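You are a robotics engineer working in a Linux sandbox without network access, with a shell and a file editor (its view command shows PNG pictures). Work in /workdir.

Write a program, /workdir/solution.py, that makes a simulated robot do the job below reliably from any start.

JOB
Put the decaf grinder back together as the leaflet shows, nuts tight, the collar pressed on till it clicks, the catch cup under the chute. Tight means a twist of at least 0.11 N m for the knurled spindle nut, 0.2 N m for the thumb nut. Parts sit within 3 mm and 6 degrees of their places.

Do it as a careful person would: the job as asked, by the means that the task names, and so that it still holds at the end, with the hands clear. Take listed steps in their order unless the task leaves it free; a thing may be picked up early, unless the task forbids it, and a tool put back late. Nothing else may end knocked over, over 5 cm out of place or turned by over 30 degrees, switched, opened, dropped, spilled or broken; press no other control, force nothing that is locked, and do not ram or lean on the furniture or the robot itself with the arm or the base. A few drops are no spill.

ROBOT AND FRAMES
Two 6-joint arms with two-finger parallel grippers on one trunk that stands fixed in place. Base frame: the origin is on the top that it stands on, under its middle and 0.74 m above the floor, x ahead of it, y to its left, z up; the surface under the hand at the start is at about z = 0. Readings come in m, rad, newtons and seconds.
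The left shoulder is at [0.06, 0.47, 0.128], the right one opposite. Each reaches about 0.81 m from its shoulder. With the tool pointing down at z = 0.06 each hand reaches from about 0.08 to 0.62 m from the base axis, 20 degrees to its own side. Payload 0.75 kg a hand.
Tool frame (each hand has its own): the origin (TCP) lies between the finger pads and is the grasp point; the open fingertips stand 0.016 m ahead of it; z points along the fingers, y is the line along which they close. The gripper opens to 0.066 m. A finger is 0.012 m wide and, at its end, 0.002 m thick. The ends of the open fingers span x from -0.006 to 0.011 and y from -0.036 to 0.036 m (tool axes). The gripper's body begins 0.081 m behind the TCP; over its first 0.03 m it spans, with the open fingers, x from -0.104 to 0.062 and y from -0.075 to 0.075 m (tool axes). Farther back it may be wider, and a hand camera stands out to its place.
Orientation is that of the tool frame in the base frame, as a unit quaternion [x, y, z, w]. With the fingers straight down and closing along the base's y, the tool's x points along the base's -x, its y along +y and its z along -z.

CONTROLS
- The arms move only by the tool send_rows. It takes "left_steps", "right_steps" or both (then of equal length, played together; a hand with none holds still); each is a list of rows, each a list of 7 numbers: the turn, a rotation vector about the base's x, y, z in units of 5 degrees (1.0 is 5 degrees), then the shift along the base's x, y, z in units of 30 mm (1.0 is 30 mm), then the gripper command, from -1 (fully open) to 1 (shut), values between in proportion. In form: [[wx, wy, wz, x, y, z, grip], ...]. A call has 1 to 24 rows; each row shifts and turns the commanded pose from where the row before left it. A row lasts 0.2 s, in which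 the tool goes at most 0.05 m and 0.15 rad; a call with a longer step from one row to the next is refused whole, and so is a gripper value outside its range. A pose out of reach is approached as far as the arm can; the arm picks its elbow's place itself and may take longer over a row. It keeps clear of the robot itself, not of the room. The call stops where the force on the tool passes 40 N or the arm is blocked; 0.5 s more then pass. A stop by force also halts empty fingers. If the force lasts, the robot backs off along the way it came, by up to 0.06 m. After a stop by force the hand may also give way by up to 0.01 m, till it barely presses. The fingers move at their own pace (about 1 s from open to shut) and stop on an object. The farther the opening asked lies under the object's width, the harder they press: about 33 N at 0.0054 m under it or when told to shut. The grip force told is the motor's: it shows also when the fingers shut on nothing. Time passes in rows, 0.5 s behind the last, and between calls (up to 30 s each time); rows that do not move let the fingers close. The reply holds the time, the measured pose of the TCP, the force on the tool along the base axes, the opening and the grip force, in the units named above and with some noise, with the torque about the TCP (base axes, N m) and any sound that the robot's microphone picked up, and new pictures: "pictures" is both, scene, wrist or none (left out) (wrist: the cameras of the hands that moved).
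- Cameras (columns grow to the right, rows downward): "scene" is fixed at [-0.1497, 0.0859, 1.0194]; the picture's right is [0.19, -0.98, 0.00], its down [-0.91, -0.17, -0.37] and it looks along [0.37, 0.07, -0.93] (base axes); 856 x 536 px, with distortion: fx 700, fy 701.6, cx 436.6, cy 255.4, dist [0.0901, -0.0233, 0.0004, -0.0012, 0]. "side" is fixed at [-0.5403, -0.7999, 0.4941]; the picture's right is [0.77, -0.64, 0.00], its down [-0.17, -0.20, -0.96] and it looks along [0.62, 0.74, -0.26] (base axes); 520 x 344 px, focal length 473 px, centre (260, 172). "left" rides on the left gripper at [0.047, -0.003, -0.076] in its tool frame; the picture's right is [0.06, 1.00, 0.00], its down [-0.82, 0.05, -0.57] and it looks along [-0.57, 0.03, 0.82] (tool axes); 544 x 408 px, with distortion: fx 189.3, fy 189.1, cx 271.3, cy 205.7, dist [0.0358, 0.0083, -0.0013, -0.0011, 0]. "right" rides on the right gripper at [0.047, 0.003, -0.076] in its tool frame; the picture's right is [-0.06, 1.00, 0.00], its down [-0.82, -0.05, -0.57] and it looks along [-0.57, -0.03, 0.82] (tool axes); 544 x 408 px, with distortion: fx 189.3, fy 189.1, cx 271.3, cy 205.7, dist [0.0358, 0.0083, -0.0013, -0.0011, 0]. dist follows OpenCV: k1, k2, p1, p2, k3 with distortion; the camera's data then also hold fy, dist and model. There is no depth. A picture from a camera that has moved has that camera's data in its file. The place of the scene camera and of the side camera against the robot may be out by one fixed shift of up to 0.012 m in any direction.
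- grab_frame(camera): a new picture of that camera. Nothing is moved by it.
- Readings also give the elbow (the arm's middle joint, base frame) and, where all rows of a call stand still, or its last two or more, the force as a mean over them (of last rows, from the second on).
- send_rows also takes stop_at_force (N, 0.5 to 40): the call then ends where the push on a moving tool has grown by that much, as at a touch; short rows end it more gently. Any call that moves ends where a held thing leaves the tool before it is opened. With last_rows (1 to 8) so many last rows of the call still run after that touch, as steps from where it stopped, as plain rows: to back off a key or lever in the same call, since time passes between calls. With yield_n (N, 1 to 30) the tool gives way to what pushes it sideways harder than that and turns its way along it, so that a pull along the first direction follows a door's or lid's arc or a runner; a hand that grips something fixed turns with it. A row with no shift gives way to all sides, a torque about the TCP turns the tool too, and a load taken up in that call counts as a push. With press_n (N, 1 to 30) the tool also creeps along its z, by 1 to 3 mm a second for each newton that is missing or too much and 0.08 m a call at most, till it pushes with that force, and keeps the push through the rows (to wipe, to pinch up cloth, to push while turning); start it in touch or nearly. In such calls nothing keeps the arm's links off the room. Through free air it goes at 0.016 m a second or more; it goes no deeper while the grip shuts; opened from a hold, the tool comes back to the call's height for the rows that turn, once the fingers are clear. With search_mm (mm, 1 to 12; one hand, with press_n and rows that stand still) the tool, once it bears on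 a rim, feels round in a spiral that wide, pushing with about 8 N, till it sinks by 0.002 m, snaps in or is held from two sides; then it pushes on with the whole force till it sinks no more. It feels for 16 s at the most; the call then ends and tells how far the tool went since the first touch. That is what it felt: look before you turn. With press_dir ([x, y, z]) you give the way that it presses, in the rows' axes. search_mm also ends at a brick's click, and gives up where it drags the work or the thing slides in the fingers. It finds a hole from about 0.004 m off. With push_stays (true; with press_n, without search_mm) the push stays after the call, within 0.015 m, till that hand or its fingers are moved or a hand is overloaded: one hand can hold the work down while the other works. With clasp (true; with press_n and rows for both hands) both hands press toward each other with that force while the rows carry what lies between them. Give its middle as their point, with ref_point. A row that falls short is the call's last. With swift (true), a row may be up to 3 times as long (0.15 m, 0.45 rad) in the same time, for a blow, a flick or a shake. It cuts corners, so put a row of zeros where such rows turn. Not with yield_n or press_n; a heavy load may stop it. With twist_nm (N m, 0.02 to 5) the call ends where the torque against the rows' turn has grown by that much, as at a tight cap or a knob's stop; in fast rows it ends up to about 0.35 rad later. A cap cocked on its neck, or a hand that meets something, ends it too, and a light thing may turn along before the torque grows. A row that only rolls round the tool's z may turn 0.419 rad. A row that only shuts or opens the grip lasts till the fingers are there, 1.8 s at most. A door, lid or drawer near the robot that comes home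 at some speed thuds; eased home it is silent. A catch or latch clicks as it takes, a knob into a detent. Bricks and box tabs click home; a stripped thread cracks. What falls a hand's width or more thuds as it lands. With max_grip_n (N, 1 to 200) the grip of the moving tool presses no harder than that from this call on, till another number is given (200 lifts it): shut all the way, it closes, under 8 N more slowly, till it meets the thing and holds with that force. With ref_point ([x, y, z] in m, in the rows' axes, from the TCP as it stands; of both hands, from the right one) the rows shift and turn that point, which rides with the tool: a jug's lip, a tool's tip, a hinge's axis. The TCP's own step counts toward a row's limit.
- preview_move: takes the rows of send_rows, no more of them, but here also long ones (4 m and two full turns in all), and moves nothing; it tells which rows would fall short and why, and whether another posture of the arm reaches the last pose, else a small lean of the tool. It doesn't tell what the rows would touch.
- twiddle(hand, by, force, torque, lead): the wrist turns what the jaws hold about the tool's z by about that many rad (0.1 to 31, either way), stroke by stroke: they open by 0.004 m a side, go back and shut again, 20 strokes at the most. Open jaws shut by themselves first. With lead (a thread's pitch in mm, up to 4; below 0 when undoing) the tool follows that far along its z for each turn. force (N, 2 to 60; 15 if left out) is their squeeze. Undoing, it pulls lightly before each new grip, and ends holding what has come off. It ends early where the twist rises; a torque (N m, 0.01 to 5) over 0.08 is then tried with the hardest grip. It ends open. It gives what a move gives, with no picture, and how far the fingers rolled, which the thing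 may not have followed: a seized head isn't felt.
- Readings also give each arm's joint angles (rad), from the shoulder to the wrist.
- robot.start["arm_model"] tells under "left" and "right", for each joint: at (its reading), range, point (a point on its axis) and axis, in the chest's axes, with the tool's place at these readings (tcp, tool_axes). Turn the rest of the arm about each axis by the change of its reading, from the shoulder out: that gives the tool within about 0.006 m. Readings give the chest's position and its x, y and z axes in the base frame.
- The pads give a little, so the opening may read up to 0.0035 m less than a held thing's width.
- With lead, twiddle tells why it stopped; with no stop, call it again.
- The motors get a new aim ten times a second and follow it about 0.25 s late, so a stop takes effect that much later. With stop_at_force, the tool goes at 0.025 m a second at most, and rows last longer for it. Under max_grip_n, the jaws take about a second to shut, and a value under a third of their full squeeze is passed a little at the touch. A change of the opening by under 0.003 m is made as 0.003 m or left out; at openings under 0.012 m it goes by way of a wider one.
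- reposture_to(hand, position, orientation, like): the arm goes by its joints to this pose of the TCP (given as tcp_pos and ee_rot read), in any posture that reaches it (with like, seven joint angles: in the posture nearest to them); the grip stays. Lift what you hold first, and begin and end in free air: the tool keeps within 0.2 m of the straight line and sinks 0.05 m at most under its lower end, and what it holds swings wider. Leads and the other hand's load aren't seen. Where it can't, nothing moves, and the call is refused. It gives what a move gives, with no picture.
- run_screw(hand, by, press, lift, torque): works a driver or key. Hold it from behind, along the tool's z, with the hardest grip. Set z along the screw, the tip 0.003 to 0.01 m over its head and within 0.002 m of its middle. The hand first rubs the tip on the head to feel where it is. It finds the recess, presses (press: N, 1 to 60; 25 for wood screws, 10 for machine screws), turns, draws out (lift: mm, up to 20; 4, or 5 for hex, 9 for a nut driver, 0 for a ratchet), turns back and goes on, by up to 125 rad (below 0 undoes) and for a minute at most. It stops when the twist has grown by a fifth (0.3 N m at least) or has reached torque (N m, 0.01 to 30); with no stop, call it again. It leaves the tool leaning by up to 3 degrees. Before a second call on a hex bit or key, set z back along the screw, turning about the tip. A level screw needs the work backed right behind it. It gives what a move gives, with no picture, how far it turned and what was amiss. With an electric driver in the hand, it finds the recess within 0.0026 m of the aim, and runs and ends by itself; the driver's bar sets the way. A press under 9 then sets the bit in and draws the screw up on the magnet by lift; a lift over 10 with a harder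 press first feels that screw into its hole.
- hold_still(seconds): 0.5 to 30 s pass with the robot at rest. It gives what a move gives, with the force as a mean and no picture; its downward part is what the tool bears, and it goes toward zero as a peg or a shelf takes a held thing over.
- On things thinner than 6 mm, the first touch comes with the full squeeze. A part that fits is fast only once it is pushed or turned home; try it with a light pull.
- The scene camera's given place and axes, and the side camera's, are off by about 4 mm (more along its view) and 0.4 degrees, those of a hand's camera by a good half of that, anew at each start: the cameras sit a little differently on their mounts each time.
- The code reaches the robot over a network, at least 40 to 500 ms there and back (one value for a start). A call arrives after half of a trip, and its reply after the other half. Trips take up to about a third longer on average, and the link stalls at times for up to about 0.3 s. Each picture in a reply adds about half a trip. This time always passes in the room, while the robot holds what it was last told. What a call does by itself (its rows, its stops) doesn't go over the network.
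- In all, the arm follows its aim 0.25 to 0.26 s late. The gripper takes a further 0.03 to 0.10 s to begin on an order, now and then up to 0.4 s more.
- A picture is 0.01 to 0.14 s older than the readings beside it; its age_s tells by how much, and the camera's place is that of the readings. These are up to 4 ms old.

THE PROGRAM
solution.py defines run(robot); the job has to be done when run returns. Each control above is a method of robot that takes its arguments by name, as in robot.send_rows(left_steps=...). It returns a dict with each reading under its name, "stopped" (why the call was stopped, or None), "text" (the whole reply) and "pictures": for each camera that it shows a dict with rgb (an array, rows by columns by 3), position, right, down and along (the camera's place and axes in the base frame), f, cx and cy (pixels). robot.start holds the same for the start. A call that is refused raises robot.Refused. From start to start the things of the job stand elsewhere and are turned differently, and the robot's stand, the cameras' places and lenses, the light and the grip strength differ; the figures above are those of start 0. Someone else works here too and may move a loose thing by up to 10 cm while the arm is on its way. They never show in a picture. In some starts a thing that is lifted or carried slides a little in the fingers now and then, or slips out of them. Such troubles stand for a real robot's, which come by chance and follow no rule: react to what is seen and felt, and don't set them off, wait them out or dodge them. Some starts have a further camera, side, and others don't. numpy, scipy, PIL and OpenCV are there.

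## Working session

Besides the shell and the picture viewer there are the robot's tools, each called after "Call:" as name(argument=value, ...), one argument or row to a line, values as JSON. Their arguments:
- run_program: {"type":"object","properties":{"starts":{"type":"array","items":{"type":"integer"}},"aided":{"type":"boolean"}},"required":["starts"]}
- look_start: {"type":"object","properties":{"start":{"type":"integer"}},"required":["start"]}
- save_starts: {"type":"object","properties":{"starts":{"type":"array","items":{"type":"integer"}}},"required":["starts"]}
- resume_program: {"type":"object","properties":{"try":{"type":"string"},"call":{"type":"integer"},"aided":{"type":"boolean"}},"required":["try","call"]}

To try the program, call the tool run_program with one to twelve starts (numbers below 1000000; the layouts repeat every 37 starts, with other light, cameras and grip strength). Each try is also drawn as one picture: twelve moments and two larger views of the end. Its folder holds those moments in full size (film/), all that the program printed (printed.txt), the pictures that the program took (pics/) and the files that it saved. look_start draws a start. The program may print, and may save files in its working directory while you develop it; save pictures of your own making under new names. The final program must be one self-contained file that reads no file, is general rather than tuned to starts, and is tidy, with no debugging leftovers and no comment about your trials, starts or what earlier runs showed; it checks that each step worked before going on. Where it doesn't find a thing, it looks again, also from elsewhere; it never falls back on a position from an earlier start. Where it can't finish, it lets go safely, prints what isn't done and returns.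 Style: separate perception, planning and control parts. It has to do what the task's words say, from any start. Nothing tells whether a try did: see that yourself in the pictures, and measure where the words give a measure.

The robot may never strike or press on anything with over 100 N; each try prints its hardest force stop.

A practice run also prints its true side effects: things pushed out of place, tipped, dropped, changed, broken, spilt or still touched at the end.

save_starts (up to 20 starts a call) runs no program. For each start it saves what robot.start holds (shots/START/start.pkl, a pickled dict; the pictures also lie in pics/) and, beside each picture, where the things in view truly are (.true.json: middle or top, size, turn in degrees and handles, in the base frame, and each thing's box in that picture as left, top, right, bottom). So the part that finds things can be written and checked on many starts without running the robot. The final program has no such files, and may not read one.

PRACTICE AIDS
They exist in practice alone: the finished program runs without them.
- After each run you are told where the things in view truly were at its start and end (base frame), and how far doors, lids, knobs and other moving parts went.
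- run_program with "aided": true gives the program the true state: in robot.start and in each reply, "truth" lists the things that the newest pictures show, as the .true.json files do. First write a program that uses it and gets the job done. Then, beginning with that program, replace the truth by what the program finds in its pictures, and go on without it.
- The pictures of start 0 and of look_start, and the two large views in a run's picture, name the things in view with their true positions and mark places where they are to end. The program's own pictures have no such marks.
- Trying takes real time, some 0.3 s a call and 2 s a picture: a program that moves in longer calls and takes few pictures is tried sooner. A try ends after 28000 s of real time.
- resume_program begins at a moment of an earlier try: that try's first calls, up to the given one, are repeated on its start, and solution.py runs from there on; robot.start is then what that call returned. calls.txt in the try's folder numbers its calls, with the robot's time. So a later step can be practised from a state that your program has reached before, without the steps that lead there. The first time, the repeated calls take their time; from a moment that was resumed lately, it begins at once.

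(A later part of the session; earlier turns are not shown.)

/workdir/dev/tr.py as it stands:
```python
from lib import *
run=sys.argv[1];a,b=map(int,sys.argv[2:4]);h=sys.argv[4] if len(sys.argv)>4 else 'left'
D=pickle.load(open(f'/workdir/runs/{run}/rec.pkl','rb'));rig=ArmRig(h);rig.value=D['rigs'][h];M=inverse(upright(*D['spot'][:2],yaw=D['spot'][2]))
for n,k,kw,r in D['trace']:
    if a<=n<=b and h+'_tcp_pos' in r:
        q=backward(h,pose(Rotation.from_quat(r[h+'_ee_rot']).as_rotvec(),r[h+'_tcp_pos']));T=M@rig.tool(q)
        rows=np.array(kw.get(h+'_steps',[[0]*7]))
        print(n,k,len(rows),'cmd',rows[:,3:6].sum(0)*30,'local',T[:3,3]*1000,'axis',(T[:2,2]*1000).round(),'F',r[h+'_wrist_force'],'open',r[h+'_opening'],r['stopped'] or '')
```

Call:
run_program(
  starts=[0,1,2,3,4,5,6,8],
  aided=true,
)

```text
start 0: the program ran to its end; ended at 1323 s after 877 calls; force stops 0; side effects: none; picture: runs/030_start0/film.png
truly, at the start (base frame, m): grinder motor middle [0.324, 0.17, 0.078], turned -90.0 degrees; brass bearing middle [0.136, 0.265, 0.004], turned 5.0 degrees; sweeper middle [0.182, 0.249, 0.005], turned 85.0 degrees; cone burr middle [0.268, 0.407, 0.01], turned 144.0 degrees; red bush middle [0.441, 0.303, 0.005], turned -165.0 degrees; burr housing middle [0.357, 0.524, 0.017], turned -1.0 degrees; ring burr middle [0.306, -0.034, 0.014], turned -81.0 degrees; bean hopper middle [0.339, -0.202, 0.038], turned -71.0 degrees; knobbed lid middle [0.155, 0.011, 0.014], turned 133.0 degrees; catch cup middle [0.16, 0.108, 0.029], turned 67.0 degrees; knurled spindle nut middle [0.148, 0.356, 0.006], turned -105.0 degrees; thumb nut middle [0.385, 0.299, 0.007], turned 158.0 degrees; thumb nut middle [0.16, -0.089, 0.007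], turned 51.0 degrees; grind collar middle [0.437, -0.084, 0.015], turned -80.0 degrees; grinder leaflet middle [0.575, 0.284, 0.133], turned -90.0 degrees
truly, at the end (base frame, m): grinder motor middle [0.323, 0.171, 0.078], turned -91.0 degrees; cone burr middle [0.354, 0.17, 0.127], turned 113.0 degrees; burr housing middle [0.354, 0.17, 0.117], turned -91.0 degrees; ring burr middle [0.353, 0.171, 0.128], turned -72.0 degrees; bean hopper middle [0.354, 0.171, 0.183], turned -27.0 degrees; knobbed lid middle [0.353, 0.171, 0.227], turned 162.0 degrees; catch cup middle [0.269, 0.173, 0.041], turned -26.0 degrees; knurled spindle nut middle [0.354, 0.171, 0.153], turned -55.0 degrees; thumb nut middle [0.355, 0.237, 0.115], turned -33.0 degrees; thumb nut middle [0.353, 0.105, 0.115], turned -163.0 degrees; grind collar middle [0.354, 0.17, 0.141], turned -65.0 degrees; tap handle middle [0.225, -0.43, 0.07], turned 90.0 degrees; tap handle middle [0.285, -0.43, 0.07], turned 90.0 degrees; tap handle middle [0.345, -0.43, 0.07], turned 90.0 degrees; tap lever middle [0.225, -0.49, 0.037], turned -90.0 degrees; tap lever middle [0.285, -0.49, 0.037], turned -90.0 degrees
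Trying again: the fingers did not get hold of the ring burr.
Trying again: a part has slipped out of the left hand.
Trying again: the catch cup is not where it was seen.
fitted 13
calls 877 real 1364s

start 1: the program ran to its end; ended at 1276 s after 873 calls; force stops 0; side effects: none; picture: runs/030_start1/film.png
truly, at the start (base frame, m): grinder motor middle [0.392, 0.181, 0.078], turned -94.0 degrees; brass bearing middle [0.151, 0.138, 0.004], turned -58.0 degrees; sweeper middle [0.238, 0.157, 0.005], turned 45.0 degrees; cone burr middle [0.403, 0.332, 0.01], turned 106.0 degrees; red bush middle [0.269, 0.336, 0.005], turned 6.0 degrees; burr housing middle [0.267, 0.442, 0.017], turned 158.0 degrees; ring burr middle [0.097, 0.071, 0.014], turned -45.0 degrees; bean hopper middle [0.261, -0.245, 0.038], turned -100.0 degrees; knobbed lid middle [0.315, -0.006, 0.014], turned -103.0 degrees; catch cup middle [0.396, -0.096, 0.029], turned 15.0 degrees; knurled spindle nut middle [0.491, 0.472, 0.006], turned -82.0 degrees; thumb nut middle [0.309, -0.165, 0.007], turned 178.0 degrees; thumb nut middle [0.53, -0.015, 0.007], turned -168.0 degrees; grind collar middle [0.069, -0.144, 0.015], turned 155.0 degrees; grinder leaflet middle [0.619, 0.29, 0.133], turned -90.0 degrees; tap handle middle [0.275, -0.43, 0.07], turned 90.0 degrees
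truly, at the end (base frame, m): grinder motor middle [0.389, 0.184, 0.078], turned -94.0 degrees; brass bearing middle [0.421, 0.182, 0.104], turned -37.0 degrees; sweeper middle [0.42, 0.182, 0.112], turned 57.0 degrees; cone burr middle [0.421, 0.182, 0.127], turned 179.0 degrees; red bush middle [0.42, 0.183, 0.141], turned -14.0 degrees; burr housing middle [0.421, 0.183, 0.117], turned 86.0 degrees; ring burr middle [0.421, 0.183, 0.128], turned -138.0 degrees; bean hopper middle [0.42, 0.183, 0.183], turned -14.0 degrees; knobbed lid middle [0.421, 0.184, 0.227], turned -77.0 degrees; catch cup middle [0.336, 0.188, 0.041], turned 101.0 degrees; knurled spindle nut middle [0.42, 0.182, 0.153], turned 166.0 degrees; thumb nut middle [0.416, 0.116, 0.115], turned -52.0 degrees; thumb nut middle [0.424, 0.248, 0.115], turned 6.0 degrees; grind collar middle [0.421, 0.183, 0.141], turned 0.0 degrees; tap handle middle [0.275, -0.43, 0.07], turned 90.0 degrees; tap handle middle [0.335, -0.43, 0.07], turned 90.0 degrees
Trying again: the bean hopper is not where it was seen.
Trying again: the bean hopper is not where it was seen.
fitted 13
calls 873 real 1363s

start 2: the program ran to its end; ended at 1454 s after 996 calls; force stops 0; side effects: none; picture: runs/030_start2/film.png
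truly, at the start (base frame, m): grinder motor middle [0.342, 0.158, 0.078], turned -90.0 degrees; brass bearing middle [0.251, 0.371, 0.004], turned -10.0 degrees; sweeper middle [0.275, 0.428, 0.005], turned 105.0 degrees; cone burr middle [0.169, 0.171, 0.01], turned -99.0 degrees; red bush middle [0.183, 0.397, 0.005], turned 159.0 degrees; burr housing middle [0.438, 0.397, 0.017], turned -84.0 degrees; ring burr middle [0.522, 0.058, 0.014], turned 73.0 degrees; bean hopper middle [0.173, -0.192, 0.038], turned 158.0 degrees; knobbed lid middle [0.495, -0.124, 0.014], turned 12.0 degrees; catch cup middle [0.384, -0.006, 0.029], turned 75.0 degrees; knurled spindle nut middle [0.191, 0.453, 0.006], turned -166.0 degrees; thumb nut middle [0.306, -0.249, 0.007], turned -4.0 degrees; thumb nut middle [0.173, 0.086, 0.007], turned 2.0 degrees; grind collar middle [0.299, -0.129, 0.015], turned 8.0 degrees; grinder leaflet middle [0.612, 0.364, 0.133], turned -90.0 degrees; tap handle middle [0.275, -0.43, 0.07], turned 90.0 degrees
truly, at the end (base frame, m): grinder motor middle [0.342, 0.158, 0.078], turned -89.0 degrees; brass bearing middle [0.374, 0.158, 0.104], turned -22.0 degrees; sweeper middle [0.374, 0.159, 0.112], turned 46.0 degrees; cone burr middle [0.374, 0.158, 0.127], turned -69.0 degrees; burr housing middle [0.373, 0.159, 0.117], turned -90.0 degrees; ring burr middle [0.374, 0.158, 0.128], turned 74.0 degrees; bean hopper middle [0.374, 0.158, 0.183], turned -50.0 degrees; knobbed lid middle [0.373, 0.158, 0.227], turned 89.0 degrees; catch cup middle [0.288, 0.157, 0.041], turned 73.0 degrees; knurled spindle nut middle [0.373, 0.159, 0.153], turned -161.0 degrees; thumb nut middle [0.374, 0.093, 0.115], turned 73.0 degrees; thumb nut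 middle [0.373, 0.225, 0.115], turned 147.0 degrees; grind collar middle [0.373, 0.159, 0.141], turned 131.0 degrees; tap handle middle [0.275, -0.43, 0.07], turned 90.0 degrees; tap handle middle [0.335, -0.43, 0.07], turned 90.0 degrees; tap handle middle [0.395, -0.43, 0.07], turned 90.0 degrees
Trying again: the thumb nut is not where it was seen.
Trying again: the fingers did not get hold of the ring burr.
Trying again: the catch cup has slid in the fingers.
fitted 13
calls 996 real 1464s

start 3: the program ran to its end; ended at 1090 s after 756 calls; force stops 0; side effects: none; picture: runs/030_start3/film.png
truly, at the start (base frame, m): grinder motor middle [0.38, 0.175, 0.078], turned -87.0 degrees; brass bearing middle [0.449, 0.426, 0.004], turned -128.0 degrees; sweeper middle [0.164, 0.165, 0.005], turned 104.0 degrees; cone burr middle [0.208, 0.251, 0.01], turned -109.0 degrees; red bush middle [0.299, 0.459, 0.005], turned -63.0 degrees; burr housing middle [0.412, 0.535, 0.017], turned -167.0 degrees; ring burr middle [0.164, -0.047, 0.014], turned 97.0 degrees; bean hopper middle [0.311, -0.017, 0.038], turned -85.0 degrees; knobbed lid middle [0.383, -0.129, 0.014], turned 35.0 degrees; catch cup middle [0.072, -0.098, 0.029], turned -136.0 degrees; knurled spindle nut middle [0.488, 0.308, 0.006], turned 52.0 degrees; thumb nut middle [0.333, 0.327, 0.007], turned -17.0 degrees; thumb nut middle [0.394, -0.026, 0.007], turned -68.0 degrees; grind collar middle [0.203, 0.036, 0.015], turned -82.0 degrees; grinder leaflet middle [0.625, 0.287, 0.133], turned -91.0 degrees; tap handle middle [0.275, -0.43, 0.07], turned 90.0 degrees
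truly, at the end (base frame, m): grinder motor middle [0.376, 0.178, 0.078], turned -89.0 degrees; cone burr middle [0.408, 0.178, 0.127], turned -93.0 degrees; burr housing middle [0.407, 0.179, 0.117], turned 91.0 degrees; ring burr middle [0.407, 0.179, 0.128], turned 128.0 degrees; bean hopper middle [0.407, 0.179, 0.183], turned -69.0 degrees; knobbed lid middle [0.406, 0.179, 0.227], turned -54.0 degrees; catch cup middle [0.323, 0.176, 0.041], turned 45.0 degrees; thumb nut middle [0.406, 0.244, 0.115], turned 153.0 degrees; thumb nut middle [0.408, 0.112, 0.115], turned -150.0 degrees; grind collar middle [0.407, 0.179, 0.141], turned -51.0 degrees; tap handle middle [0.275, -0.43, 0.07], turned 90.0 degrees; tap handle middle [0.335, -0.43, 0.07], turned 90.0 degrees; tap handle middle [0.395, -0.43, 0.07], turned 90.0 degrees; tap lever middle [0.275, -0.49, 0.037], turned -90.0 degrees; tap lever middle [0.335, -0.49, 0.037], turned -90.0 degrees; drying rack middle [0.335, -0.46, 0.019], turned -90.0 degrees
fitted 13
calls 756 real 1348s

start 4: the program ran to its end; ended at 1804 s after 945 calls; force stops 0; side effects: none; picture: runs/030_start4/film.png
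truly, at the start (base frame, m): grinder motor middle [0.376, 0.157, 0.078], turned -104.0 degrees; brass bearing middle [0.256, 0.383, 0.004], turned -47.0 degrees; sweeper middle [0.285, 0.33, 0.005], turned -92.0 degrees; cone burr middle [0.308, 0.431, 0.01], turned -104.0 degrees; red bush middle [0.404, 0.388, 0.005], turned -108.0 degrees; burr housing middle [0.178, 0.221, 0.017], turned -77.0 degrees; ring burr middle [0.251, -0.063, 0.014], turned 167.0 degrees; bean hopper middle [0.422, -0.141, 0.038], turned -97.0 degrees; knobbed lid middle [0.472, -0.059, 0.014], turned 84.0 degrees; catch cup middle [0.307, -0.195, 0.029], turned 10.0 degrees; knurled spindle nut middle [0.471, 0.381, 0.006], turned 34.0 degrees; thumb nut middle [0.183, -0.089, 0.007], turned -135.0 degrees; thumb nut middle [0.306, -0.002, 0.007], turned -167.0 degrees; grind collar middle [0.337, -0.092, 0.015], turned 96.0 degrees; grinder leaflet middle [0.615, 0.299, 0.133], turned -92.0 degrees; tap handle middle [0.275, -0.43, 0.07], turned 90.0 degrees
truly, at the end (base frame, m): grinder motor middle [0.374, 0.16, 0.078], turned -104.0 degrees; brass bearing middle [0.404, 0.152, 0.104], turned -60.0 degrees; sweeper middle [0.404, 0.152, 0.112], turned -135.0 degrees; cone burr middle [0.404, 0.152, 0.127], turned -151.0 degrees; burr housing middle [0.404, 0.152, 0.117], turned -105.0 degrees; ring burr middle [0.404, 0.153, 0.128], turned -146.0 degrees; bean hopper middle [0.403, 0.153, 0.183], turned -20.0 degrees; knobbed lid middle [0.403, 0.154, 0.227], turned 86.0 degrees; catch cup middle [0.321, 0.172, 0.041], turned -124.0 degrees; thumb nut middle [0.387, 0.088, 0.115], turned 6.0 degrees; thumb nut middle [0.42, 0.216, 0.115], turned -15.0 degrees; grind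 collar middle [0.404, 0.152, 0.141], turned 113.0 degrees; tap handle middle [0.275, -0.43, 0.07], turned 90.0 degrees; tap handle middle [0.335, -0.43, 0.07], turned 90.0 degrees; tap handle middle [0.395, -0.43, 0.07], turned 90.0 degrees; tap lever middle [0.275, -0.49, 0.037], turned -90.0 degrees
Trying again: the cone burr is not where it was seen.
Trying again: the fingers did not get hold of the knobbed lid.
Trying again: the fingers did not get hold of the knobbed lid.
fitted 13
calls 945 real 1752s

start 5: the program ran to its end; ended at 1131 s after 824 calls; force stops 0; side effects: none; picture: runs/030_start5/film.png
truly, at the start (base frame, m): grinder motor middle [0.387, 0.181, 0.078], turned -89.0 degrees; brass bearing middle [0.222, 0.487, 0.004], turned 164.0 degrees; sweeper middle [0.132, 0.181, 0.005], turned 119.0 degrees; cone burr middle [0.279, 0.427, 0.01], turned -68.0 degrees; red bush middle [0.255, 0.234, 0.005], turned 152.0 degrees; burr housing middle [0.442, 0.486, 0.017], turned 95.0 degrees; ring burr middle [0.226, 0.096, 0.014], turned 61.0 degrees; bean hopper middle [0.34, -0.194, 0.038], turned -81.0 degrees; knobbed lid middle [0.534, -0.069, 0.014], turned 95.0 degrees; catch cup middle [0.285, -0.072, 0.029], turned -174.0 degrees; knurled spindle nut middle [0.356, 0.419, 0.006], turned -32.0 degrees; thumb nut middle [0.267, 0.33, 0.007], turned -50.0 degrees; thumb nut middle [0.107, 0.094, 0.007], turned 126.0 degrees; grind collar middle [0.539, 0.018, 0.015], turned -17.0 degrees; tap handle middle [0.275, -0.43, 0.07], turned 90.0 degrees; tap handle middle [0.335, -0.43, 0.07], turned 90.0 degrees
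truly, at the end (base frame, m): grinder motor middle [0.386, 0.182, 0.078], turned -89.0 degrees; brass bearing middle [0.417, 0.182, 0.104], turned 126.0 degrees; sweeper middle [0.417, 0.182, 0.112], turned 135.0 degrees; cone burr middle [0.417, 0.182, 0.127], turned -97.0 degrees; red bush middle [0.417, 0.183, 0.141], turned -178.0 degrees; burr housing middle [0.417, 0.183, 0.117], turned 91.0 degrees; ring burr middle [0.417, 0.184, 0.128], turned 92.0 degrees; bean hopper middle [0.417, 0.183, 0.183], turned -4.0 degrees; knobbed lid middle [0.417, 0.184, 0.227], turned 157.0 degrees; catch cup middle [0.333, 0.181, 0.041], turned -160.0 degrees; knurled spindle nut middle [0.417, 0.182, 0.153], turned -42.0 degrees; thumb nut middle [0.416, 0.248, 0.115], turned 89.0 degrees; thumb nut middle [0.419, 0.116, 0.115], turned 123.0 degrees; grind collar middle [0.417, 0.183, 0.141], turned -34.0 degrees; tap handle middle [0.275, -0.43, 0.07], turned 90.0 degrees; tap handle middle [0.335, -0.43, 0.07], turned 90.0 degrees
Trying again: the ring burr is not where it was seen.
fitted 13
calls 824 real 1230s

start 6: the program ran to its end; ended at 1847 s after 1317 calls; force stops 0; side effects: none; picture: runs/030_start6/film.png
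truly, at the start (base frame, m): grinder motor middle [0.395, 0.17, 0.078], turned -91.0 degrees; brass bearing middle [0.423, 0.435, 0.004], turned -3.0 degrees; sweeper middle [0.346, 0.534, 0.005], turned -176.0 degrees; cone burr middle [0.159, 0.143, 0.01], turned 47.0 degrees; red bush middle [0.226, 0.244, 0.005], turned 130.0 degrees; burr housing middle [0.286, 0.414, 0.017], turned 5.0 degrees; ring burr middle [0.253, 0.114, 0.014], turned -161.0 degrees; bean hopper middle [0.551, 0.019, 0.038], turned -75.0 degrees; knobbed lid middle [0.422, -0.123, 0.014], turned 42.0 degrees; catch cup middle [0.31, -0.205, 0.029], turned 102.0 degrees; knurled spindle nut middle [0.231, 0.171, 0.006], turned -7.0 degrees; thumb nut middle [0.11, 0.202, 0.007], turned 1.0 degrees; thumb nut middle [0.26, -0.119, 0.007], turned -92.0 degrees; grind collar middle [0.528, -0.183, 0.015], turned -126.0 degrees; grinder leaflet middle [0.628, 0.295, 0.133], turned -89.0 degrees; tap handle middle [0.335, -0.43, 0.07], turned 90.0 degrees
truly, at the end (base frame, m): grinder motor middle [0.392, 0.172, 0.078], turned -92.0 degrees; sweeper middle [0.423, 0.171, 0.112], turned 132.0 degrees; cone burr middle [0.423, 0.171, 0.127], turned 75.0 degrees; red bush middle [0.423, 0.171, 0.141], turned 143.0 degrees; burr housing middle [0.423, 0.171, 0.117], turned -92.0 degrees; ring burr middle [0.422, 0.172, 0.128], turned -148.0 degrees; bean hopper middle [0.422, 0.171, 0.183], turned -75.0 degrees; knobbed lid middle [0.422, 0.17, 0.227], turned -4.0 degrees; catch cup middle [0.337, 0.174, 0.041], turned -35.0 degrees; thumb nut middle [0.425, 0.237, 0.115], turned 158.0 degrees; thumb nut middle [0.421, 0.105, 0.115], turned -21.0 degrees; grind collar middle [0.423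, 0.171, 0.141], turned -37.0 degrees; tap handle middle [0.275, -0.43, 0.07], turned 90.0 degrees; tap handle middle [0.335, -0.43, 0.07], turned 90.0 degrees; tap handle middle [0.395, -0.43, 0.07], turned 90.0 degrees; tap lever middle [0.275, -0.49, 0.037], turned -90.0 degrees
Trying again: the fingers did not get hold of the bean hopper.
Trying again: the fingers did not get hold of the bean hopper.
Trying again: the fingers did not get hold of the bean hopper.
Trying again: the bean hopper has slid in the fingers.
Trying again: the catch cup has slid in the fingers.
fitted 13
calls 1317 real 1852s

start 8: the program ran to its end; ended at 1107 s after 777 calls; force stops 0; side effects: none; picture: runs/030_start8/film.png
truly, at the start (base frame, m): grinder motor middle [0.341, 0.187, 0.078], turned -98.0 degrees; brass bearing middle [0.19, 0.228, 0.004], turned -96.0 degrees; sweeper middle [0.379, 0.394, 0.005], turned -148.0 degrees; cone burr middle [0.234, 0.351, 0.01], turned -170.0 degrees; red bush middle [0.203, 0.303, 0.005], turned 62.0 degrees; burr housing middle [0.254, 0.497, 0.017], turned -8.0 degrees; ring burr middle [0.381, -0.084, 0.014], turned 45.0 degrees; bean hopper middle [0.359, -0.188, 0.038], turned -132.0 degrees; knobbed lid middle [0.244, -0.089, 0.014], turned 19.0 degrees; catch cup middle [0.105, -0.158, 0.029], turned -119.0 degrees; knurled spindle nut middle [0.376, 0.547, 0.006], turned 109.0 degrees; thumb nut middle [0.241, 0.023, 0.007], turned -38.0 degrees; thumb nut middle [0.52, -0.082, 0.007], turned 6.0 degrees; grind collar middle [0.355, 0.02, 0.015], turned 86.0 degrees; grinder leaflet middle [0.566, 0.299, 0.133], turned -89.0 degrees; tap handle middle [0.345, -0.43, 0.07], turned 90.0 degrees
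truly, at the end (base frame, m): grinder motor middle [0.341, 0.187, 0.078], turned -99.0 degrees; brass bearing middle [0.372, 0.182, 0.104], turned -89.0 degrees; sweeper middle [0.372, 0.183, 0.112], turned -143.0 degrees; cone burr middle [0.372, 0.182, 0.127], turned -133.0 degrees; red bush middle [0.372, 0.183, 0.141], turned 55.0 degrees; burr housing middle [0.372, 0.182, 0.117], turned -99.0 degrees; ring burr middle [0.373, 0.182, 0.128], turned 157.0 degrees; bean hopper middle [0.372, 0.183, 0.183], turned -51.0 degrees; knobbed lid middle [0.372, 0.183, 0.227], turned 56.0 degrees; catch cup middle [0.287, 0.196, 0.041], turned -23.0 degrees; knurled spindle nut middle [0.371, 0.183, 0.153], turned 96.0 degrees; thumb nut middle [0.381, 0.248, 0.115], turned 84.0 degrees; thumb nut middle [0.362, 0.117, 0.115], turned -77.0 degrees; grind collar middle [0.372, 0.182, 0.141], turned 107.0 degrees; tap handle middle [0.225, -0.43, 0.07], turned 90.0 degrees; tap handle middle [0.285, -0.43, 0.07], turned 90.0 degrees
fitted 13
calls 777 real 1219s
```

```bash
cd /workdir; cat runs/030_start0/log.txt | cut -c1-220 | grep -v "stroke\|motor q\|load q" ; ls runs/030_start0
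```

```text
== brass bearing call 4 real 4s
  43 stock burr 0.67/6 hous 0.59/4 burr 0.57/5 cup 0.55/4 hopp 0.53/9 nut 0.49/5 swee 0.47/5 nut 0.45/4 lid 0.45/5 bear 0.45/5 nut 0.42/5 coll 0.41/7 bush 0.30/7 13 of 13
  47 plan left cost 1.2 yaw -0.79 tilt 0.0 None at [135.3 260.6   0. ] [[0.136, 0.265, 0.004]]
  73 lower True foot 100.4 goal 100.0 F [ 1.4 -2.7 17.1]
  77 fitted [-1.8 -1.   3.8] q 0.61 TRUE [0.356, 0.17] local [ 0. 32.] z [0.1, 0.108] tilt 0 yaw 4.0 (age 0)
== sweeper call 77 real 124s
  80 plan left cost 0.8 yaw 4.62 tilt 0.0 None at [ 181.17  244.38 1476.45] [[0.182, 0.249, 0.005]]
  105 lower True foot 108.6 goal 108.0 F [-0.5  1.9 13.1]
  109 fitted [ 0.2 -0.3  2. ] q 0.57 TRUE [0.355, 0.17] local [ 0. 31.] z [0.108, 0.117] tilt 0 yaw 135.0 (age 0)
== cone burr call 109 real 158s
  113 plan left cost 1.0 yaw -0.26 tilt 0.0 None at [267.97 400.99   0.  ] [[0.268, 0.407, 0.01]]
  142 lower True foot 117.6 goal 117.0 F [ 3.9 -1.7 17.2]
  146 fitted None q 0.34 TRUE [0.355, 0.17] local [ 0. 31.] z [0.117, 0.137] tilt 0 yaw 114.0 (age 0)
== red bush call 146 real 201s
  150 plan left cost 2.6 yaw 1.57 tilt 0.0 None at [440.19 295.3   -0.  ] [[0.441, 0.303, 0.005]]
  170 lower False foot 154.0 goal 137.0 F [ 2.1 -0.8 10.8]
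  188 lower True foot 136.9 goal 137.0 F [ 2.9 -1.4 15.9]
  192 fitted [ 1.   0.6 -0.6] q 0.72 TRUE [0.355, 0.17] local [ 0. 31.] z [0.137, 0.146] tilt 0 yaw 61.0 (age 0)
== knurled spindle nut call 192 real 263s
   preview:  short: row 12 (row 12: the arm would meet the robot's body; short by 0.022 m and 0.0 rad; no clear 
  196 plan left cost 1.6 yaw -1.05 tilt 0.0 None at [148.32 351.41  -0.  ] [[0.148, 0.356, 0.006]]
  217 lower True foot 153.4 goal 154.4 F [ 4.  -2.3 16.3]
   221 engage True turned 3.2 arc [ 1.89 -3.51] 18s
   268 wring [0.   0.16 0.18 0.22] 0.019 6s
  272 fitted [ 0.4  0.6 -3.1] q 0.54 TRUE [0.355, 0.17] local [ 0. 31.] z [0.147, 0.159] tilt 0 yaw -55.0 (age 0)
== burr housing call 272 real 416s
  275 plan left cost 0.1 yaw 6.55 tilt 0.0 None at [ 357.75  518.   3113.25] [[0.357, 0.524, 0.017]]
  305 lower True foot 100.0 goal 100.0 F [ 3.1 -2.3 14.5]
  309 fitted [-0.4 -0.2  0.5] q 0.73 TRUE [0.355, 0.17] local [ 0. 31.] z [0.1, 0.134] tilt 0 yaw -90.0 (age 0)
== thumb nut call 309 real 465s
  312 plan left cost 5.0 yaw -1.57 tilt 0.2 [0.35 0.37] at [384.08 293.06  -0.  ] [[0.385, 0.299, 0.007], [0.16, -0.089, 0.007]]
  335 plan left cost 1.2 yaw -0.26 tilt 0.0 None at [ 350.55  370.55 1307.11] [[0.35, 0.377, 0.007], [0.16, -0.089, 0.007]]
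  356 lower True foot 115.3 goal 115.5 F [ 2.1 -1.2 16.1]
   361 engage True turned 4.8 arc [ 2.02 -3.38] 32s
   422 wring [0.   0.26 0.35] 0.0248 5s
  426 fitted [0.7 0.1 0.4] q 0.68 TRUE [0.355, 0.236] local [-66.  31.] z [0.108, 0.122] tilt 0 yaw -33.0 (age 0)
== thumb nut call 426 real 684s
  430 plan left cost 1.2 yaw -1.31 tilt 0.0 None at [157.96 -93.01   0.  ] [[0.355, 0.236, 0.115], [0.16, -0.089, 0.007]]
  466 lower True foot 115.9 goal 115.5 F [ 5.5 -7.2 15.9]
   471 engage True turned 4.8 arc [ 1.8 -3.6] 35s
   513 wring [0.   0.18 0.24 0.28 0.33] 0.0238 10s
  517 fitted [ 1.6 -0.7  4.8] q 0.91 TRUE [0.353, 0.105] local [65.5 31.1] z [0.108, 0.122] tilt 0 yaw -163.0 (age 0)
== ring burr call 517 real 904s
  520 plan left cost 0.5 yaw -1.05 tilt 0.0 None at [303.64 -38.54  -0.  ] [[0.306, -0.034, 0.014]]
## Trying again: the fingers did not get hold of the ring burr.
  574 stock burr 0.67/6 cup 0.56/4 hopp 0.56/9 lid 0.44/5 coll 0.42/7 5 of 5
  578 plan left cost 0.5 yaw -1.05 tilt 0.0 None at [303.67 -38.75   0.  ] [[0.306, -0.034, 0.014]]
   call 586 {'stopped in row 4 (left hand)': 'the held thing left the tool; the commanded pose is now the measured one'} stopped in row 4 (left hand): the held thing left the tool; the commanded pose is now the measured 
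## Trying again: a part has slipped out of the left hand.
  626 stock burr 0.64/5 hopp 0.58/8 cup 0.48/4 lid 0.46/5 coll 0.40/7 5 of 5
  630 plan left cost 0.5 yaw -1.05 tilt 0.0 None at [290.77 -38.86  -0.  ] [[0.293, -0.034, 0.014]]
  658 lower True foot 114.8 goal 114.0 F [ 3.2 -3.1 15.2]
  662 fitted [-0.2 -0.7  1.1] q 0.71 TRUE [0.353, 0.171] local [-0.5 30. ] z [0.114, 0.142] tilt 0 yaw -72.0 (age 0)
== grind collar call 662 real 1079s
  665 plan left cost 2.5 yaw -1.05 tilt 0.4 None at [434.93 -90.25  -0.  ] [[0.437, -0.084, 0.015]]
  692 lower True foot 131.6 goal 129.0 F [ 3.4 -3.1 11.5]
   call 698 {'heard': 'snap'} None
  702 fitted [ 0.2 -0.6 -0.3] q 0.63 TRUE [0.354, 0.17] local [ 0.5 31. ] z [0.126, 0.156] tilt 0 yaw -65.0 (age 0)
== bean hopper call 702 real 1134s
  706 plan right cost 1.1 yaw 0.79 tilt 0.0 [ 0.26 -0.03] at [ 335.66 -208.14    0.  ] [[0.339, -0.202, 0.038]]
  736 plan left cost 0.0 yaw -1.31 tilt 0.0 None at [261.9  -34.79 265.05] [[0.264, -0.029, 0.038]]
  760 lower True foot 145.5 goal 145.0 F [ 8.5 -8.1  6.7]
  764 fitted [-0.2  0.5 -0.1] q 0.80 TRUE [0.354, 0.171] local [-0.5 31. ] z [0.145, 0.22] tilt 0 yaw -27.0 (age 0)
== knobbed lid call 764 real 1213s
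  767 plan left cost 0.1 yaw -1.31 tilt 0.0 None at [153.94   5.97   0.  ] [[0.155, 0.011, 0.014]]
  790 lower True foot 213.5 goal 213.0 F [ 9.5 -8.8  9.7]
  794 fitted [ 0.6 -0.3 -0.4] q 0.72 TRUE [0.353, 0.171] local [-0.5 30. ] z [0.213, 0.241] tilt 0 yaw 162.0 (age 0)
== catch cup call 794 real 1258s
  797 plan left cost 1.6 yaw -1.31 tilt -0.4 None at [158.7  103.71   0.  ] [[0.16, 0.108, 0.029]]
## Trying again: the catch cup is not where it was seen.
  838 stock cup 0.41/4 1 of 1
  842 plan left cost 1.6 yaw -1.31 tilt -0.4 None at [158.78 103.47   0.  ] [[0.16, 0.108, 0.029]]
  875 fitted [-1.   0.9  1.8] q 0.71 TRUE [0.269, 0.173] local [ -1.1 -54. ] z [0.012, 0.07] tilt 0 yaw -26.0 (age 0)
## fitted 13
## calls 877 real 1364s
calls.txt
film
film.png
log.txt
pics
printed.txt
rec.pkl
solution.py
```

```bash
cd /workdir; for s in 0 1 2 3 4 5 6 8; do echo "--- $s"; grep -h "wring\|engage" runs/030_start$s/log.txt | cut -c1-150; done
```

```text
--- 0
   221 engage True turned 3.2 arc [ 1.89 -3.51] 18s
   268 wring [0.   0.16 0.18 0.22] 0.019 6s
   361 engage True turned 4.8 arc [ 2.02 -3.38] 32s
   422 wring [0.   0.26 0.35] 0.0248 5s
   471 engage True turned 4.8 arc [ 1.8 -3.6] 35s
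   513 wring [0.   0.18 0.24 0.28 0.33] 0.0238 10s
--- 1
   252 engage True turned 3.2 arc [ 2.01 -3.39] 20s
   299 wring [0.   0.14 0.14 0.2  0.19 0.24] 0.0192 8s
   416 engage True turned 4.3 arc [ 2.14 -3.26] 28s
   469 wring [0.   0.25 0.32] 0.0246 5s
   531 engage True turned 4.9 arc [ 1.91 -3.49] 30s
   579 wring [0.   0.22 0.22 0.25 0.33] 0.024 9s
--- 2
   294 engage True turned 3.2 arc [ 1.92 -3.48] 20s
   356 wring [0.   0.18 0.21 0.2  0.28] 0.0191 8s
   498 engage True turned 4.8 arc [ 2.04 -3.36] 35s
   563 wring [0.   0.26 0.28 0.21 0.1  0.1  0.11] 0.0246 16s
   574 wring [0.   0.19 0.35] 0.0238 5s
   635 engage True turned 4.8 arc [ 1.83 -3.57] 33s
   703 wring [ 0.    0.19  0.17  0.09  0.1  -0.02  0.05  0.17  0.23  0.32] 0.024 24s
--- 3
   225 engage True turned 3.2 arc [ 1.99 -3.41] 18s
   282 wring [0.   0.2  0.22] 0.0196 3s
   354 engage True turned 4.9 arc [ 2.11 -3.29] 31s
   415 wring [0.   0.28 0.37] 0.0245 4s
   475 engage True turned 4.9 arc [ 1.89 -3.51] 30s
   535 wring [0.   0.24] 0.0248 2s
   543 wring [0.   0.27 0.3 ] 0.0238 5s
--- 4
   277 engage True turned 3.2 arc [ 1.97 -3.43] 22s
   343 wring [0.   0.16 0.18 0.19 0.2  0.23] 0.0189 12s
   422 engage True turned 4.3 arc [ 2.1 -3.3] 34s
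   483 wring [0.   0.28 0.33] 0.0246 7s
   520 engage True turned 4.9 arc [ 1.85 -3.55] 32s
   583 wring [0.   0.31] 0.0238 3s
--- 5
   231 engage True turned 3.2 arc [ 2.01 -3.39] 16s
   284 wring [0.   0.11 0.15 0.2  0.15 0.19 0.2  0.3 ] 0.0191 12s
   376 engage True turned 4.8 arc [ 2.13 -3.27] 32s
   426 wring [0.   0.36] 0.0248 2s
   462 engage True turned 4.9 arc [ 1.91 -3.49] 30s
   530 wring [0.   0.01 0.1  0.15 0.15 0.19 0.23 0.32] 0.0238 17s
--- 6
   267 engage True turned 3.2 arc [ 2.02 -3.38] 18s
   330 wring [0.   0.14 0.17 0.2  0.18 0.24] 0.0199 9s
   415 engage True turned 4.9 arc [ 2.14 -3.26] 31s
   471 wring [0.   0.19 0.28 0.29 0.17 0.16 0.12 0.08 0.03 0.12 0.21 0.32] 0.0239 27s
   539 engage True turned 4.9 arc [ 1.91 -3.49] 32s
   614 wring [0.   0.15 0.21 0.2  0.22 0.29 0.3  0.28 0.25 0.21 0.21] 0.0241 26s
   630 wring [ 0.    0.25  0.18  0.16  0.13  0.08 -0.02  0.16  0.31] 0.0238 18s
--- 8
   220 engage True turned 3.2 arc [ 1.94 -3.46] 19s
   277 wring [0.   0.19 0.18 0.21 0.33] 0.019 8s
   355 engage True turned 4.3 arc [ 2.09 -3.31] 27s
   422 wring [ 0.    0.24  0.19  0.18  0.13  0.02 -0.   -0.13  0.1   0.23  0.33] 0.0238 22s
   487 engage True turned 4.9 arc [ 1.83 -3.57] 28s
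   548 wring [ 0.    0.23  0.23  0.25  0.22  0.15  0.14 -0.08 -0.01  0.11  0.2   0.27  0.33] 0.0238 26s
```

```bash
cd /workdir; for s in 1 2 3 4 5 6 8; do echo "--- $s"; grep -h -B2 -A1 "Trying\|SLID\|lower False\|call [0-9]* {" runs/030_start$s/log.txt | grep -v "motor q\|^--\|snap\|stock\|fitted" | cut -c1-190; done
```

```text
--- 1
  94 load q 0.75 0.73 px 0.4 [-5.  3.  0. -0.  1.  2.] 0.0339  
  106 lower False foot 155.2 goal 108.0 F [ 8.9 -8.   7.3]
  109 load q 0.69 0.71 px 0.4 [-16.   2.   2.  -0.   1.   1.] 0.0339  
  224 load q 0.47 0.47 px 1.9 [-22.   0.  -0.  -0.   0.  -3.] 0.0195  
  232 lower False foot 157.3 goal 154.4 F [ 3.9 -4.1  1.1]
  235 load q 0.38 0.41 px 5.3 [248.   1.  -0.   0.  -2.   2.] 0.0195  TRUE [0.423, 0.178] local [ 0.8 31.1] z [0.164, 0.176] tilt 0 yaw 179.0 (age 0)
  390 load q 0.63 0.63 px 1.0 [ 40. -26.   1.  -0.  -0.  -1.] 0.025  
  399 lower False foot 120.6 goal 115.5 F [ 4.5 -2.9 15.3]
  402 load q 0.58 0.69 px 1.3 [ 48. -31.   1.  -0.  -0.  -1.] 0.025  
  650 lower True foot 127.2 goal 129.0 F [ 2.3 -8.3 14.4]
== bean hopper call 660 real 1078s
## Trying again: the bean hopper is not where it was seen.
## Trying again: the bean hopper is not where it was seen.
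--- 2
  108 load q 0.80 0.81 px 1.6 [-0. -3.  6. -0. -0. -2.] 0.0328  
  121 lower False foot 111.1 goal 108.0 F [ 0.7 -1.1 14.7]
  124 load q 0.82 0.81 px 1.8 [-2.  4.  8. -1. -0. -1.] 0.0328  
  136 lower False foot 112.4 goal 108.0 F [-5.2  5.6  6.4]
  158 lower True foot 110.7 goal 108.0 F [ 3.6 -3.6 16.8]
== thumb nut call 404 real 526s
## Trying again: the thumb nut is not where it was seen.
  464 load q 0.63 0.68 px 0.8 [-1.  1.  1.  0. -1. -1.] 0.0238  
  471 lower False foot 118.9 goal 115.5 F [-1.2 -2.8  9.1]
  474 load q 0.67 0.80 px 0.9 [ 9.  2. -0.  0. -1. -1.] 0.0238  
== ring burr call 707 real 1091s
  710 plan left cost 1.3 yaw -0.79 tilt 0.2 None at [519.24  65.39   0.  ] [[0.522, 0.058, 0.014]]
## Trying again: the fingers did not get hold of the ring burr.
  820 load q 0.45 0.46 px 0.6 [-16. -20.  -8.   0.  -0.  -0.] 0.0502  
  835 lower True foot 126.0 goal 129.0 F [  6.4 -10.9  19.7]
== catch cup call 933 real 1390s
  937 plan left cost 2.1 yaw -2.62 tilt -0.4 None at [383.7   0.1  -0. ] [[0.384, -0.006, 0.029]]
  949 load q 0.19 0.73 px 10.0 [  71. -131.    4.    7.    4.  -13.] 0.0502 SLID TRUE [0.262, 0.158] local [ -1.4 -80. ] z [0.095, 0.153] tilt 1 yaw 63.0 (age 0)
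## Trying again: the catch cup has slid in the fingers.
  953 load q 0.23 0.70 px 12.1 [  94.  -57. -131.    4.    5.  -16.] 0.0502 SLID TRUE [0.099, 0.138] local [  15.8 -243.3] z [0.016, 0.084] tilt 8 yaw 167.0 (age 0)
  967 plan left cost 1.7 yaw -1.05 tilt -0.4 None at [  97.59  142.32 1562.98] [[0.1, 0.138, 0.029]]
--- 3
  168 load q 0.74 0.83 px 0.7 [ -0. -22.  -0.   2.  -0.  -3.] 0.0165  
  173 lower False foot 156.2 goal 137.0 F [ 6.8 -5.6  1.8]
  176 load q 0.75 0.77 px 0.7 [-0. 14. -0.  0. -0. -2.] 0.0165  
  571 load q 0.91 0.92 px 0.6 [-2. -0. -1.  0. -1. -0.] 0.0482  
  579 lower False foot 129.3 goal 114.0 F [10.  -8.9  2.4]
  582 load q 0.91 0.91 px 0.6 [-1.  0. -2.  0. -1. -0.] 0.0482  
  637 lower True foot 126.8 goal 129.0 F [ 6.9 -5.6 17.4]
--- 4
== cone burr call 108 real 172s
## Trying again: the cone burr is not where it was seen.
  166 load q 0.93 0.93 px 0.3 [-0.  4. -0.  0. -0. -0.] 0.0326  
  173 lower False foot 157.9 goal 117.0 F [10.2 -9.3  2.7]
  176 load q 0.96 0.96 px 0.3 [-0.  6. -0.  0. -0. -0.] 0.0326  
  216 load q 0.84 0.88 px 0.6 [-1. -6. -0.  1. -0. -2.] 0.0167  
  224 lower False foot 150.1 goal 137.0 F [ 7.9 -6.7  3.2]
  227 load q 0.88 0.89 px 0.6 [ -3. -12.  -0.   1.  -0.  -2.] 0.0167  
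  654 lower True foot 126.9 goal 129.0 F [ 2.3 -2.2 14.9]
== knobbed lid call 731 real 1445s
  734 plan left cost 2.6 yaw -0.79 tilt 0.4 None at [480.15 -55.97  -0.  ] [[0.472, -0.059, 0.014]]
## Trying again: the fingers did not get hold of the knobbed lid.
  793 plan left cost 2.5 yaw -0.79 tilt 0.4 None at [480.63 -55.77   0.  ] [[0.473, -0.059, 0.014]]
## Trying again: the fingers did not get hold of the knobbed lid.
--- 5
  203 load q 0.53 0.52 px 1.1 [12. 45.  0. -0.  0. -2.] 0.0198  
  212 lower False foot 157.2 goal 154.4 F [ 9.1 -7.5  2.6]
  215 load q 0.60 0.64 px 1.0 [22. 79. -0.  1. -0. -3.] 0.0198  
  303 load q 0.77 0.77 px 0.6 [-7.  1. -3. -0. -0. -0.] 0.0568  
  310 lower False foot 115.1 goal 100.0 F [ 0.8 -1.   2.6]
  313 load q 0.79 0.79 px 0.8 [-11.   6.  -4.  -0.  -0.  -0.] 0.0568  
== ring burr call 534 real 889s
## Trying again: the ring burr is not where it was seen.
  593 load q 0.80 0.79 px 0.2 [ 2.  3. -1. -0. -0. -0.] 0.0482  
  602 lower False foot 131.0 goal 114.0 F [ 8.7 -6.4  2.7]
  605 load q 0.86 0.88 px 0.5 [10.  2.  0.  0. -0. -1.] 0.0482  
  644 load q 0.67 0.68 px 2.5 [  0. -12.  -8.   3.  -1.  -2.] 0.0505  TRUE [0.418, 0.183] local [-0.4 32. ] z [0.148, 0.178] tilt 0 yaw -34.0 (age 0)
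  657 lower True foot 126.2 goal 129.0 F [-2.   1.  13.1]
--- 6
  135 load q 0.77 0.77 px 0.3 [22.  5. -0. -0.  1.  1.] 0.0342  
  146 lower False foot 158.3 goal 117.0 F [ 6.2 -3.8  0.3]
  149 load q 0.78 0.78 px 0.3 [16.  3. -0. -0.  1.  0.] 0.0342  
  190 load q 0.76 0.76 px 0.5 [-1. -0.  0.  0. -1. -1.] 0.0167  
  203 lower False foot 154.6 goal 137.0 F [10.7 -8.3  7.9]
  206 load q 0.81 0.81 px 0.6 [-6. -3.  0.  0. -1. -1.] 0.0167  
  652 load q 0.86 0.85 px 0.6 [ 9.  7. -1.  0. -0. -1.] 0.0475  
  664 lower False foot 134.1 goal 114.0 F [ 9.7 -8.2  2.2]
  667 load q 0.88 0.89 px 0.6 [-1.  1. -1.  0. -1. -1.] 0.0475  
  679 lower False foot 133.7 goal 114.0 F [ 6.6 -5.3 16.7]
  687 lower False foot 133.9 goal 114.0 F [12.5 -8.7  4.7]
  690 load q 0.86 0.82 px 0.6 [-4. -6.  2.  0. -1. -1.] 0.0475  
  761 load q 0.51 0.48 px 1.6 [-42.  47.  -2.  -2.  -2.  -3.] 0.0501  
  772 lower False foot 142.6 goal 129.0 F [11.  -9.1  4.2]
  775 load q 0.53 0.52 px 1.8 [ 5. -4. -0. -1. -1. -3.] 0.0501  
  793 lower True foot 128.2 goal 129.0 F [ 1.3 -1.9  7.5]
== bean hopper call 800 real 1230s
  803 plan left cost 3.1 yaw -0.79 tilt 0.4 None at [550.4   23.86   0.  ] [[0.551, 0.019, 0.038]]
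## Trying again: the fingers did not get hold of the bean hopper.
  862 plan left cost 3.1 yaw -0.79 tilt 0.4 None at [550.23  23.98  -0.  ] [[0.551, 0.019, 0.038]]
   call 876 {'left hand out of reach, approached as far as the arm can': 'row 1 (row 1: the arm is stretched; short by 0.004 m and 0.0 rad)'} None
## Trying again: the fingers did not get hold of the bean hopper.
  922 plan left cost 3.1 yaw -0.79 tilt 0.4 None at [550.33  23.74   0.  ] [[0.551, 0.019, 0.038]]
## Trying again: the fingers did not get hold of the bean hopper.
  1010 load q 0.72 0.72 px 0.6 [ 6.  5. -2. -0.  0. -0.] 0.0561  
  1017 lower False foot 157.7 goal 145.0 F [ 7.3 -6.2 15.6]
  1020 load q 0.70 0.69 px 2.5 [29. 38. 16. -2.  1. -0.] 0.0561  TRUE [0.43, 0.169] local [ 1.7 38.1] z [0.164, 0.242] tilt 2 yaw -75.0 (age 0)
  1026 lower False foot 156.7 goal 145.0 F [ 8.2 -8.5  5.9]
  1040 lower False foot 156.7 goal 145.0 F [ 5.9 -3.8 13.2]
  1043 load q 0.70 0.65 px 2.5 [29. 39. 17. -2.  1. -0.] 0.0561  TRUE [0.43, 0.173] local [-2.3 37.9] z [0.163, 0.242] tilt 2 yaw -75.0 (age 0)
  1054 lower False foot 158.1 goal 145.0 F [ 9.1 -7.1  7.9]
  1067 lower False foot 156.9 goal 145.0 F [ 7.1 -6.2 14.3]
  1078 lower False foot 156.6 goal 145.0 F [ 9.6 -6.8  6.3]
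  1081 load q 0.72 0.68 px 2.5 [29. 37. 14. -2.  1. -0.] 0.056  TRUE [0.428, 0.171] local [-0.3 36. ] z [0.163, 0.241] tilt 2 yaw -75.0 (age 0)
  1086 lower False foot 156.6 goal 145.0 F [ 6.  -4.4 13.3]
  1100 lower False foot 156.7 goal 145.0 F [ 6.  -5.2 14.6]
  1109 lower False foot 158.3 goal 145.0 F [ 9.3 -7.8  6.1]
  1112 load q 0.70 0.68 px 2.5 [30. 38. 14. -2.  2. -0.] 0.056  TRUE [0.431, 0.171] local [-0.4 39. ] z [0.164, 0.241] tilt 2 yaw -75.0 (age 0)
  1116 lower False foot 158.0 goal 145.0 F [ 6.6 -4.6 14.9]
  1123 lower False foot 158.3 goal 145.0 F [ 8.2 -6.9  6.9]
  1132 lower False foot 156.6 goal 145.0 F [ 4.4 -4.6 13.3]
  1135 load q 0.41 0.66 px 3.5 [40. 54. 24. -3.  2. -0.] 0.056 SLID TRUE [0.428, 0.174] local [-3.3 35.9] z [0.162, 0.242] tilt 3 yaw -74.0 (age 0)
## Trying again: the bean hopper has slid in the fingers.
  1138 load q 0.49 0.78 px 3.5 [38. 54. 25. -3.  2. -0.] 0.056 SLID TRUE [0.079, 0.156] local [  26.9 -312.3] z [0.026, 0.101] tilt 1 yaw -120.0 (age 0)
  1155 plan left cost 0.1 yaw -1.57 tilt 0.0 None at [  81.29  158.6  -780.25] [[0.083, 0.157, 0.038]]
  1232 load q 0.79 0.89 px 1.7 [ 39. -41.  -1.   3.   3.  -0.] 0.0505  
  1245 plan left cost 1.7 yaw -1.05 tilt -0.4 None at [ 139.58   -7.08 -258.43] [[0.14, -0.009, 0.029]]
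  1262 load q 0.60 0.82 px 3.0 [123.  58. 110.  -4.   6.   3.] 0.0505 SLID TRUE [0.309, 0.175] local [ -0.1 -83.1] z [0.115, 0.173] tilt 1 yaw -19.0 (age 0)
## Trying again: the catch cup has slid in the fingers.
  1266 load q 0.78 0.78 px 1.2 [ 24. -10.  53.  -0.   1.  -0.] 0.0505  
--- 8
  636 lower True foot 127.3 goal 129.0 F [ 4.4 -2.9 17.7]
```

```bash
cd /workdir; for s in 0 1 2 3 4 5 6 8; do echo "--- $s"; grep -h "fitted.*\(0.012, 0.07\)" runs/030_start$s/log.txt | cut -c1-190;  grep -A12 "== grind collar" runs/030_start$s/log.txt | grep "lower\|heard"; done; python3 dev/tr.py 030_start0 518 540
```

```text
--- 0
  875 fitted [-1.   0.9  1.8] q 0.71 TRUE [0.269, 0.173] local [ -1.1 -54. ] z [0.012, 0.07] tilt 0 yaw -26.0 (age 0)
  692 lower True foot 131.6 goal 129.0 F [ 3.4 -3.1 11.5]
   call 698 {'heard': 'snap'} None
--- 1
  871 fitted [-0.4  0.7  1.6] q 0.64 TRUE [0.336, 0.188] local [ -0.3 -53.1] z [0.012, 0.07] tilt 0 yaw 101.0 (age 0)
  650 lower True foot 127.2 goal 129.0 F [ 2.3 -8.3 14.4]
   call 656 {'heard': 'snap'} None
--- 2
  994 fitted [-0.1  0.5  1.6] q 0.79 TRUE [0.288, 0.157] local [  0.1 -54. ] z [0.012, 0.07] tilt 0 yaw 73.0 (age 0)
   call 833 {'heard': 'snap'} None
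  835 lower True foot 126.0 goal 129.0 F [  6.4 -10.9  19.7]
--- 3
  755 fitted [0.  2.3 1.2] q 0.85 TRUE [0.323, 0.176] local [  1.1 -53. ] z [0.012, 0.07] tilt 0 yaw 45.0 (age 0)
  637 lower True foot 126.8 goal 129.0 F [ 6.9 -5.6 17.4]
   call 642 {'heard': 'snap'} None
--- 4
  943 fitted [0.  0.6 1.8] q 0.76 TRUE [0.321, 0.172] local [  1.2 -54.3] z [0.012, 0.07] tilt 0 yaw -124.0 (age 0)
  654 lower True foot 126.9 goal 129.0 F [ 2.3 -2.2 14.9]
   call 659 {'heard': 'snap'} None
--- 5
  822 fitted [-1.   0.9  1.9] q 0.69 TRUE [0.333, 0.181] local [  0.1 -53. ] z [0.012, 0.07] tilt 0 yaw -160.0 (age 0)
   call 657 {'heard': 'snap'} None
  657 lower True foot 126.2 goal 129.0 F [-2.   1.  13.1]
--- 6
  1315 fitted [-0.7  0.7  1.8] q 0.75 TRUE [0.337, 0.174] local [ -0.1 -55. ] z [0.012, 0.07] tilt 0 yaw -35.0 (age 0)
  772 lower False foot 142.6 goal 129.0 F [11.  -9.1  4.2]
  793 lower True foot 128.2 goal 129.0 F [ 1.3 -1.9  7.5]
   call 796 {'heard': 'snap'} None
--- 8
  776 fitted [-1.1  1.6  1.1] q 0.73 TRUE [0.287, 0.196] local [ -0.4 -54.7] z [0.012, 0.07] tilt 0 yaw -23.0 (age 0)
  636 lower True foot 127.3 goal 129.0 F [ 4.4 -2.9 17.7]
   call 642 {'heard': 'snap'} None
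519 send_rows 22 cmd [ -46.1  -141.09  -96.42] local [206.56 -13.25  73.73] axis [-3. -0.] F [-0.6, 3.4, 2.9] open 0.0638 
521 send_rows 4 cmd [ 0.19 -1.61  4.88] local [207.21 -13.87  57.04] axis [5. 0.] F [10.1, -18.4, 0.7] open 0.0638 
523 send_rows 3 cmd [ 2.97  1.55 -3.51] local [206.09 -14.08  52.65] axis [7. 1.] F [10.1, -19.9, 0.1] open 0.0638 
524 send_rows 3 cmd [-0.02  0.22 -4.44] local [206.49 -13.79  50.38] axis [11.  4.] F [8.8, -18.0, -0.6] open 0.0638 
525 send_rows 3 cmd [ 0.07  0.04 -9.19] local [205.97 -13.52  43.5 ] axis [15.  6.] F [8.1, -15.0, 0.3] open 0.0638 
526 send_rows 2 cmd [ 0.13 -0.23 -2.56] local [205.86 -13.53  41.02] axis [16.  8.] F [6.8, -15.0, 0.2] open 0.0638 
527 send_rows 2 cmd [ 0.08 -0.14 -1.12] local [205.65 -13.43  39.61] axis [18.  7.] F [7.0, -13.6, 1.8] open 0.0638 
528 send_rows 2 cmd [-2.18 -1.2  -1.52] local [205.87 -13.54  39.03] axis [17.  9.] F [8.1, -14.4, 1.0] open 0.0638 
529 send_rows 2 cmd [-0.6  -0.38 -0.43] local [206.59 -14.64  38.55] axis [18. 11.] F [7.6, -13.9, 1.0] open 0.0638 
530 send_rows 3 cmd [ 2.67  1.28 -0.05] local [206.07 -13.94  38.73] axis [18.  8.] F [6.3, -14.3, 1.4] open 0.0638 
531 send_rows 2 cmd [ 0.16  0.05 -0.44] local [205.86 -12.94  38.44] axis [19. 10.] F [6.9, -14.7, 1.6] open 0.0638 
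532 send_rows 3 cmd [-3.05 -1.39 -0.52] local [206.16 -13.45  37.63] axis [21.  9.] F [7.5, -14.0, 1.1] open 0.0638 
533 send_rows 2 cmd [-1.01  1.94 -0.61] local [204.25 -15.06  34.  ] axis [17.  5.] F [5.5, -10.0, -2.4] open 0.0638 
534 send_rows 1 cmd [0. 0. 0.] local [204.26 -15.36  34.11] axis [15.  6.] F [6.4, -12.8, -2.1] open 0.0638 
535 send_rows 6 cmd [-0.33  0.44 43.77] local [204.35 -16.38  71.39] axis [18.  4.] F [-0.5, 0.2, -5.4] open 0.0638 
537 send_rows 12 cmd [ 65.74 196.12 183.74] local [ 15.93  53.43 269.66] axis [-2.  1.] F [10.0, -10.3, 5.5] open 0.0638 
539 send_rows 14 cmd [ 26.35  44.03 -50.66] local [-32.77  78.47 220.15] axis [ 7. -0.] F [10.8, -8.4, 4.1] open 0.0638 
```

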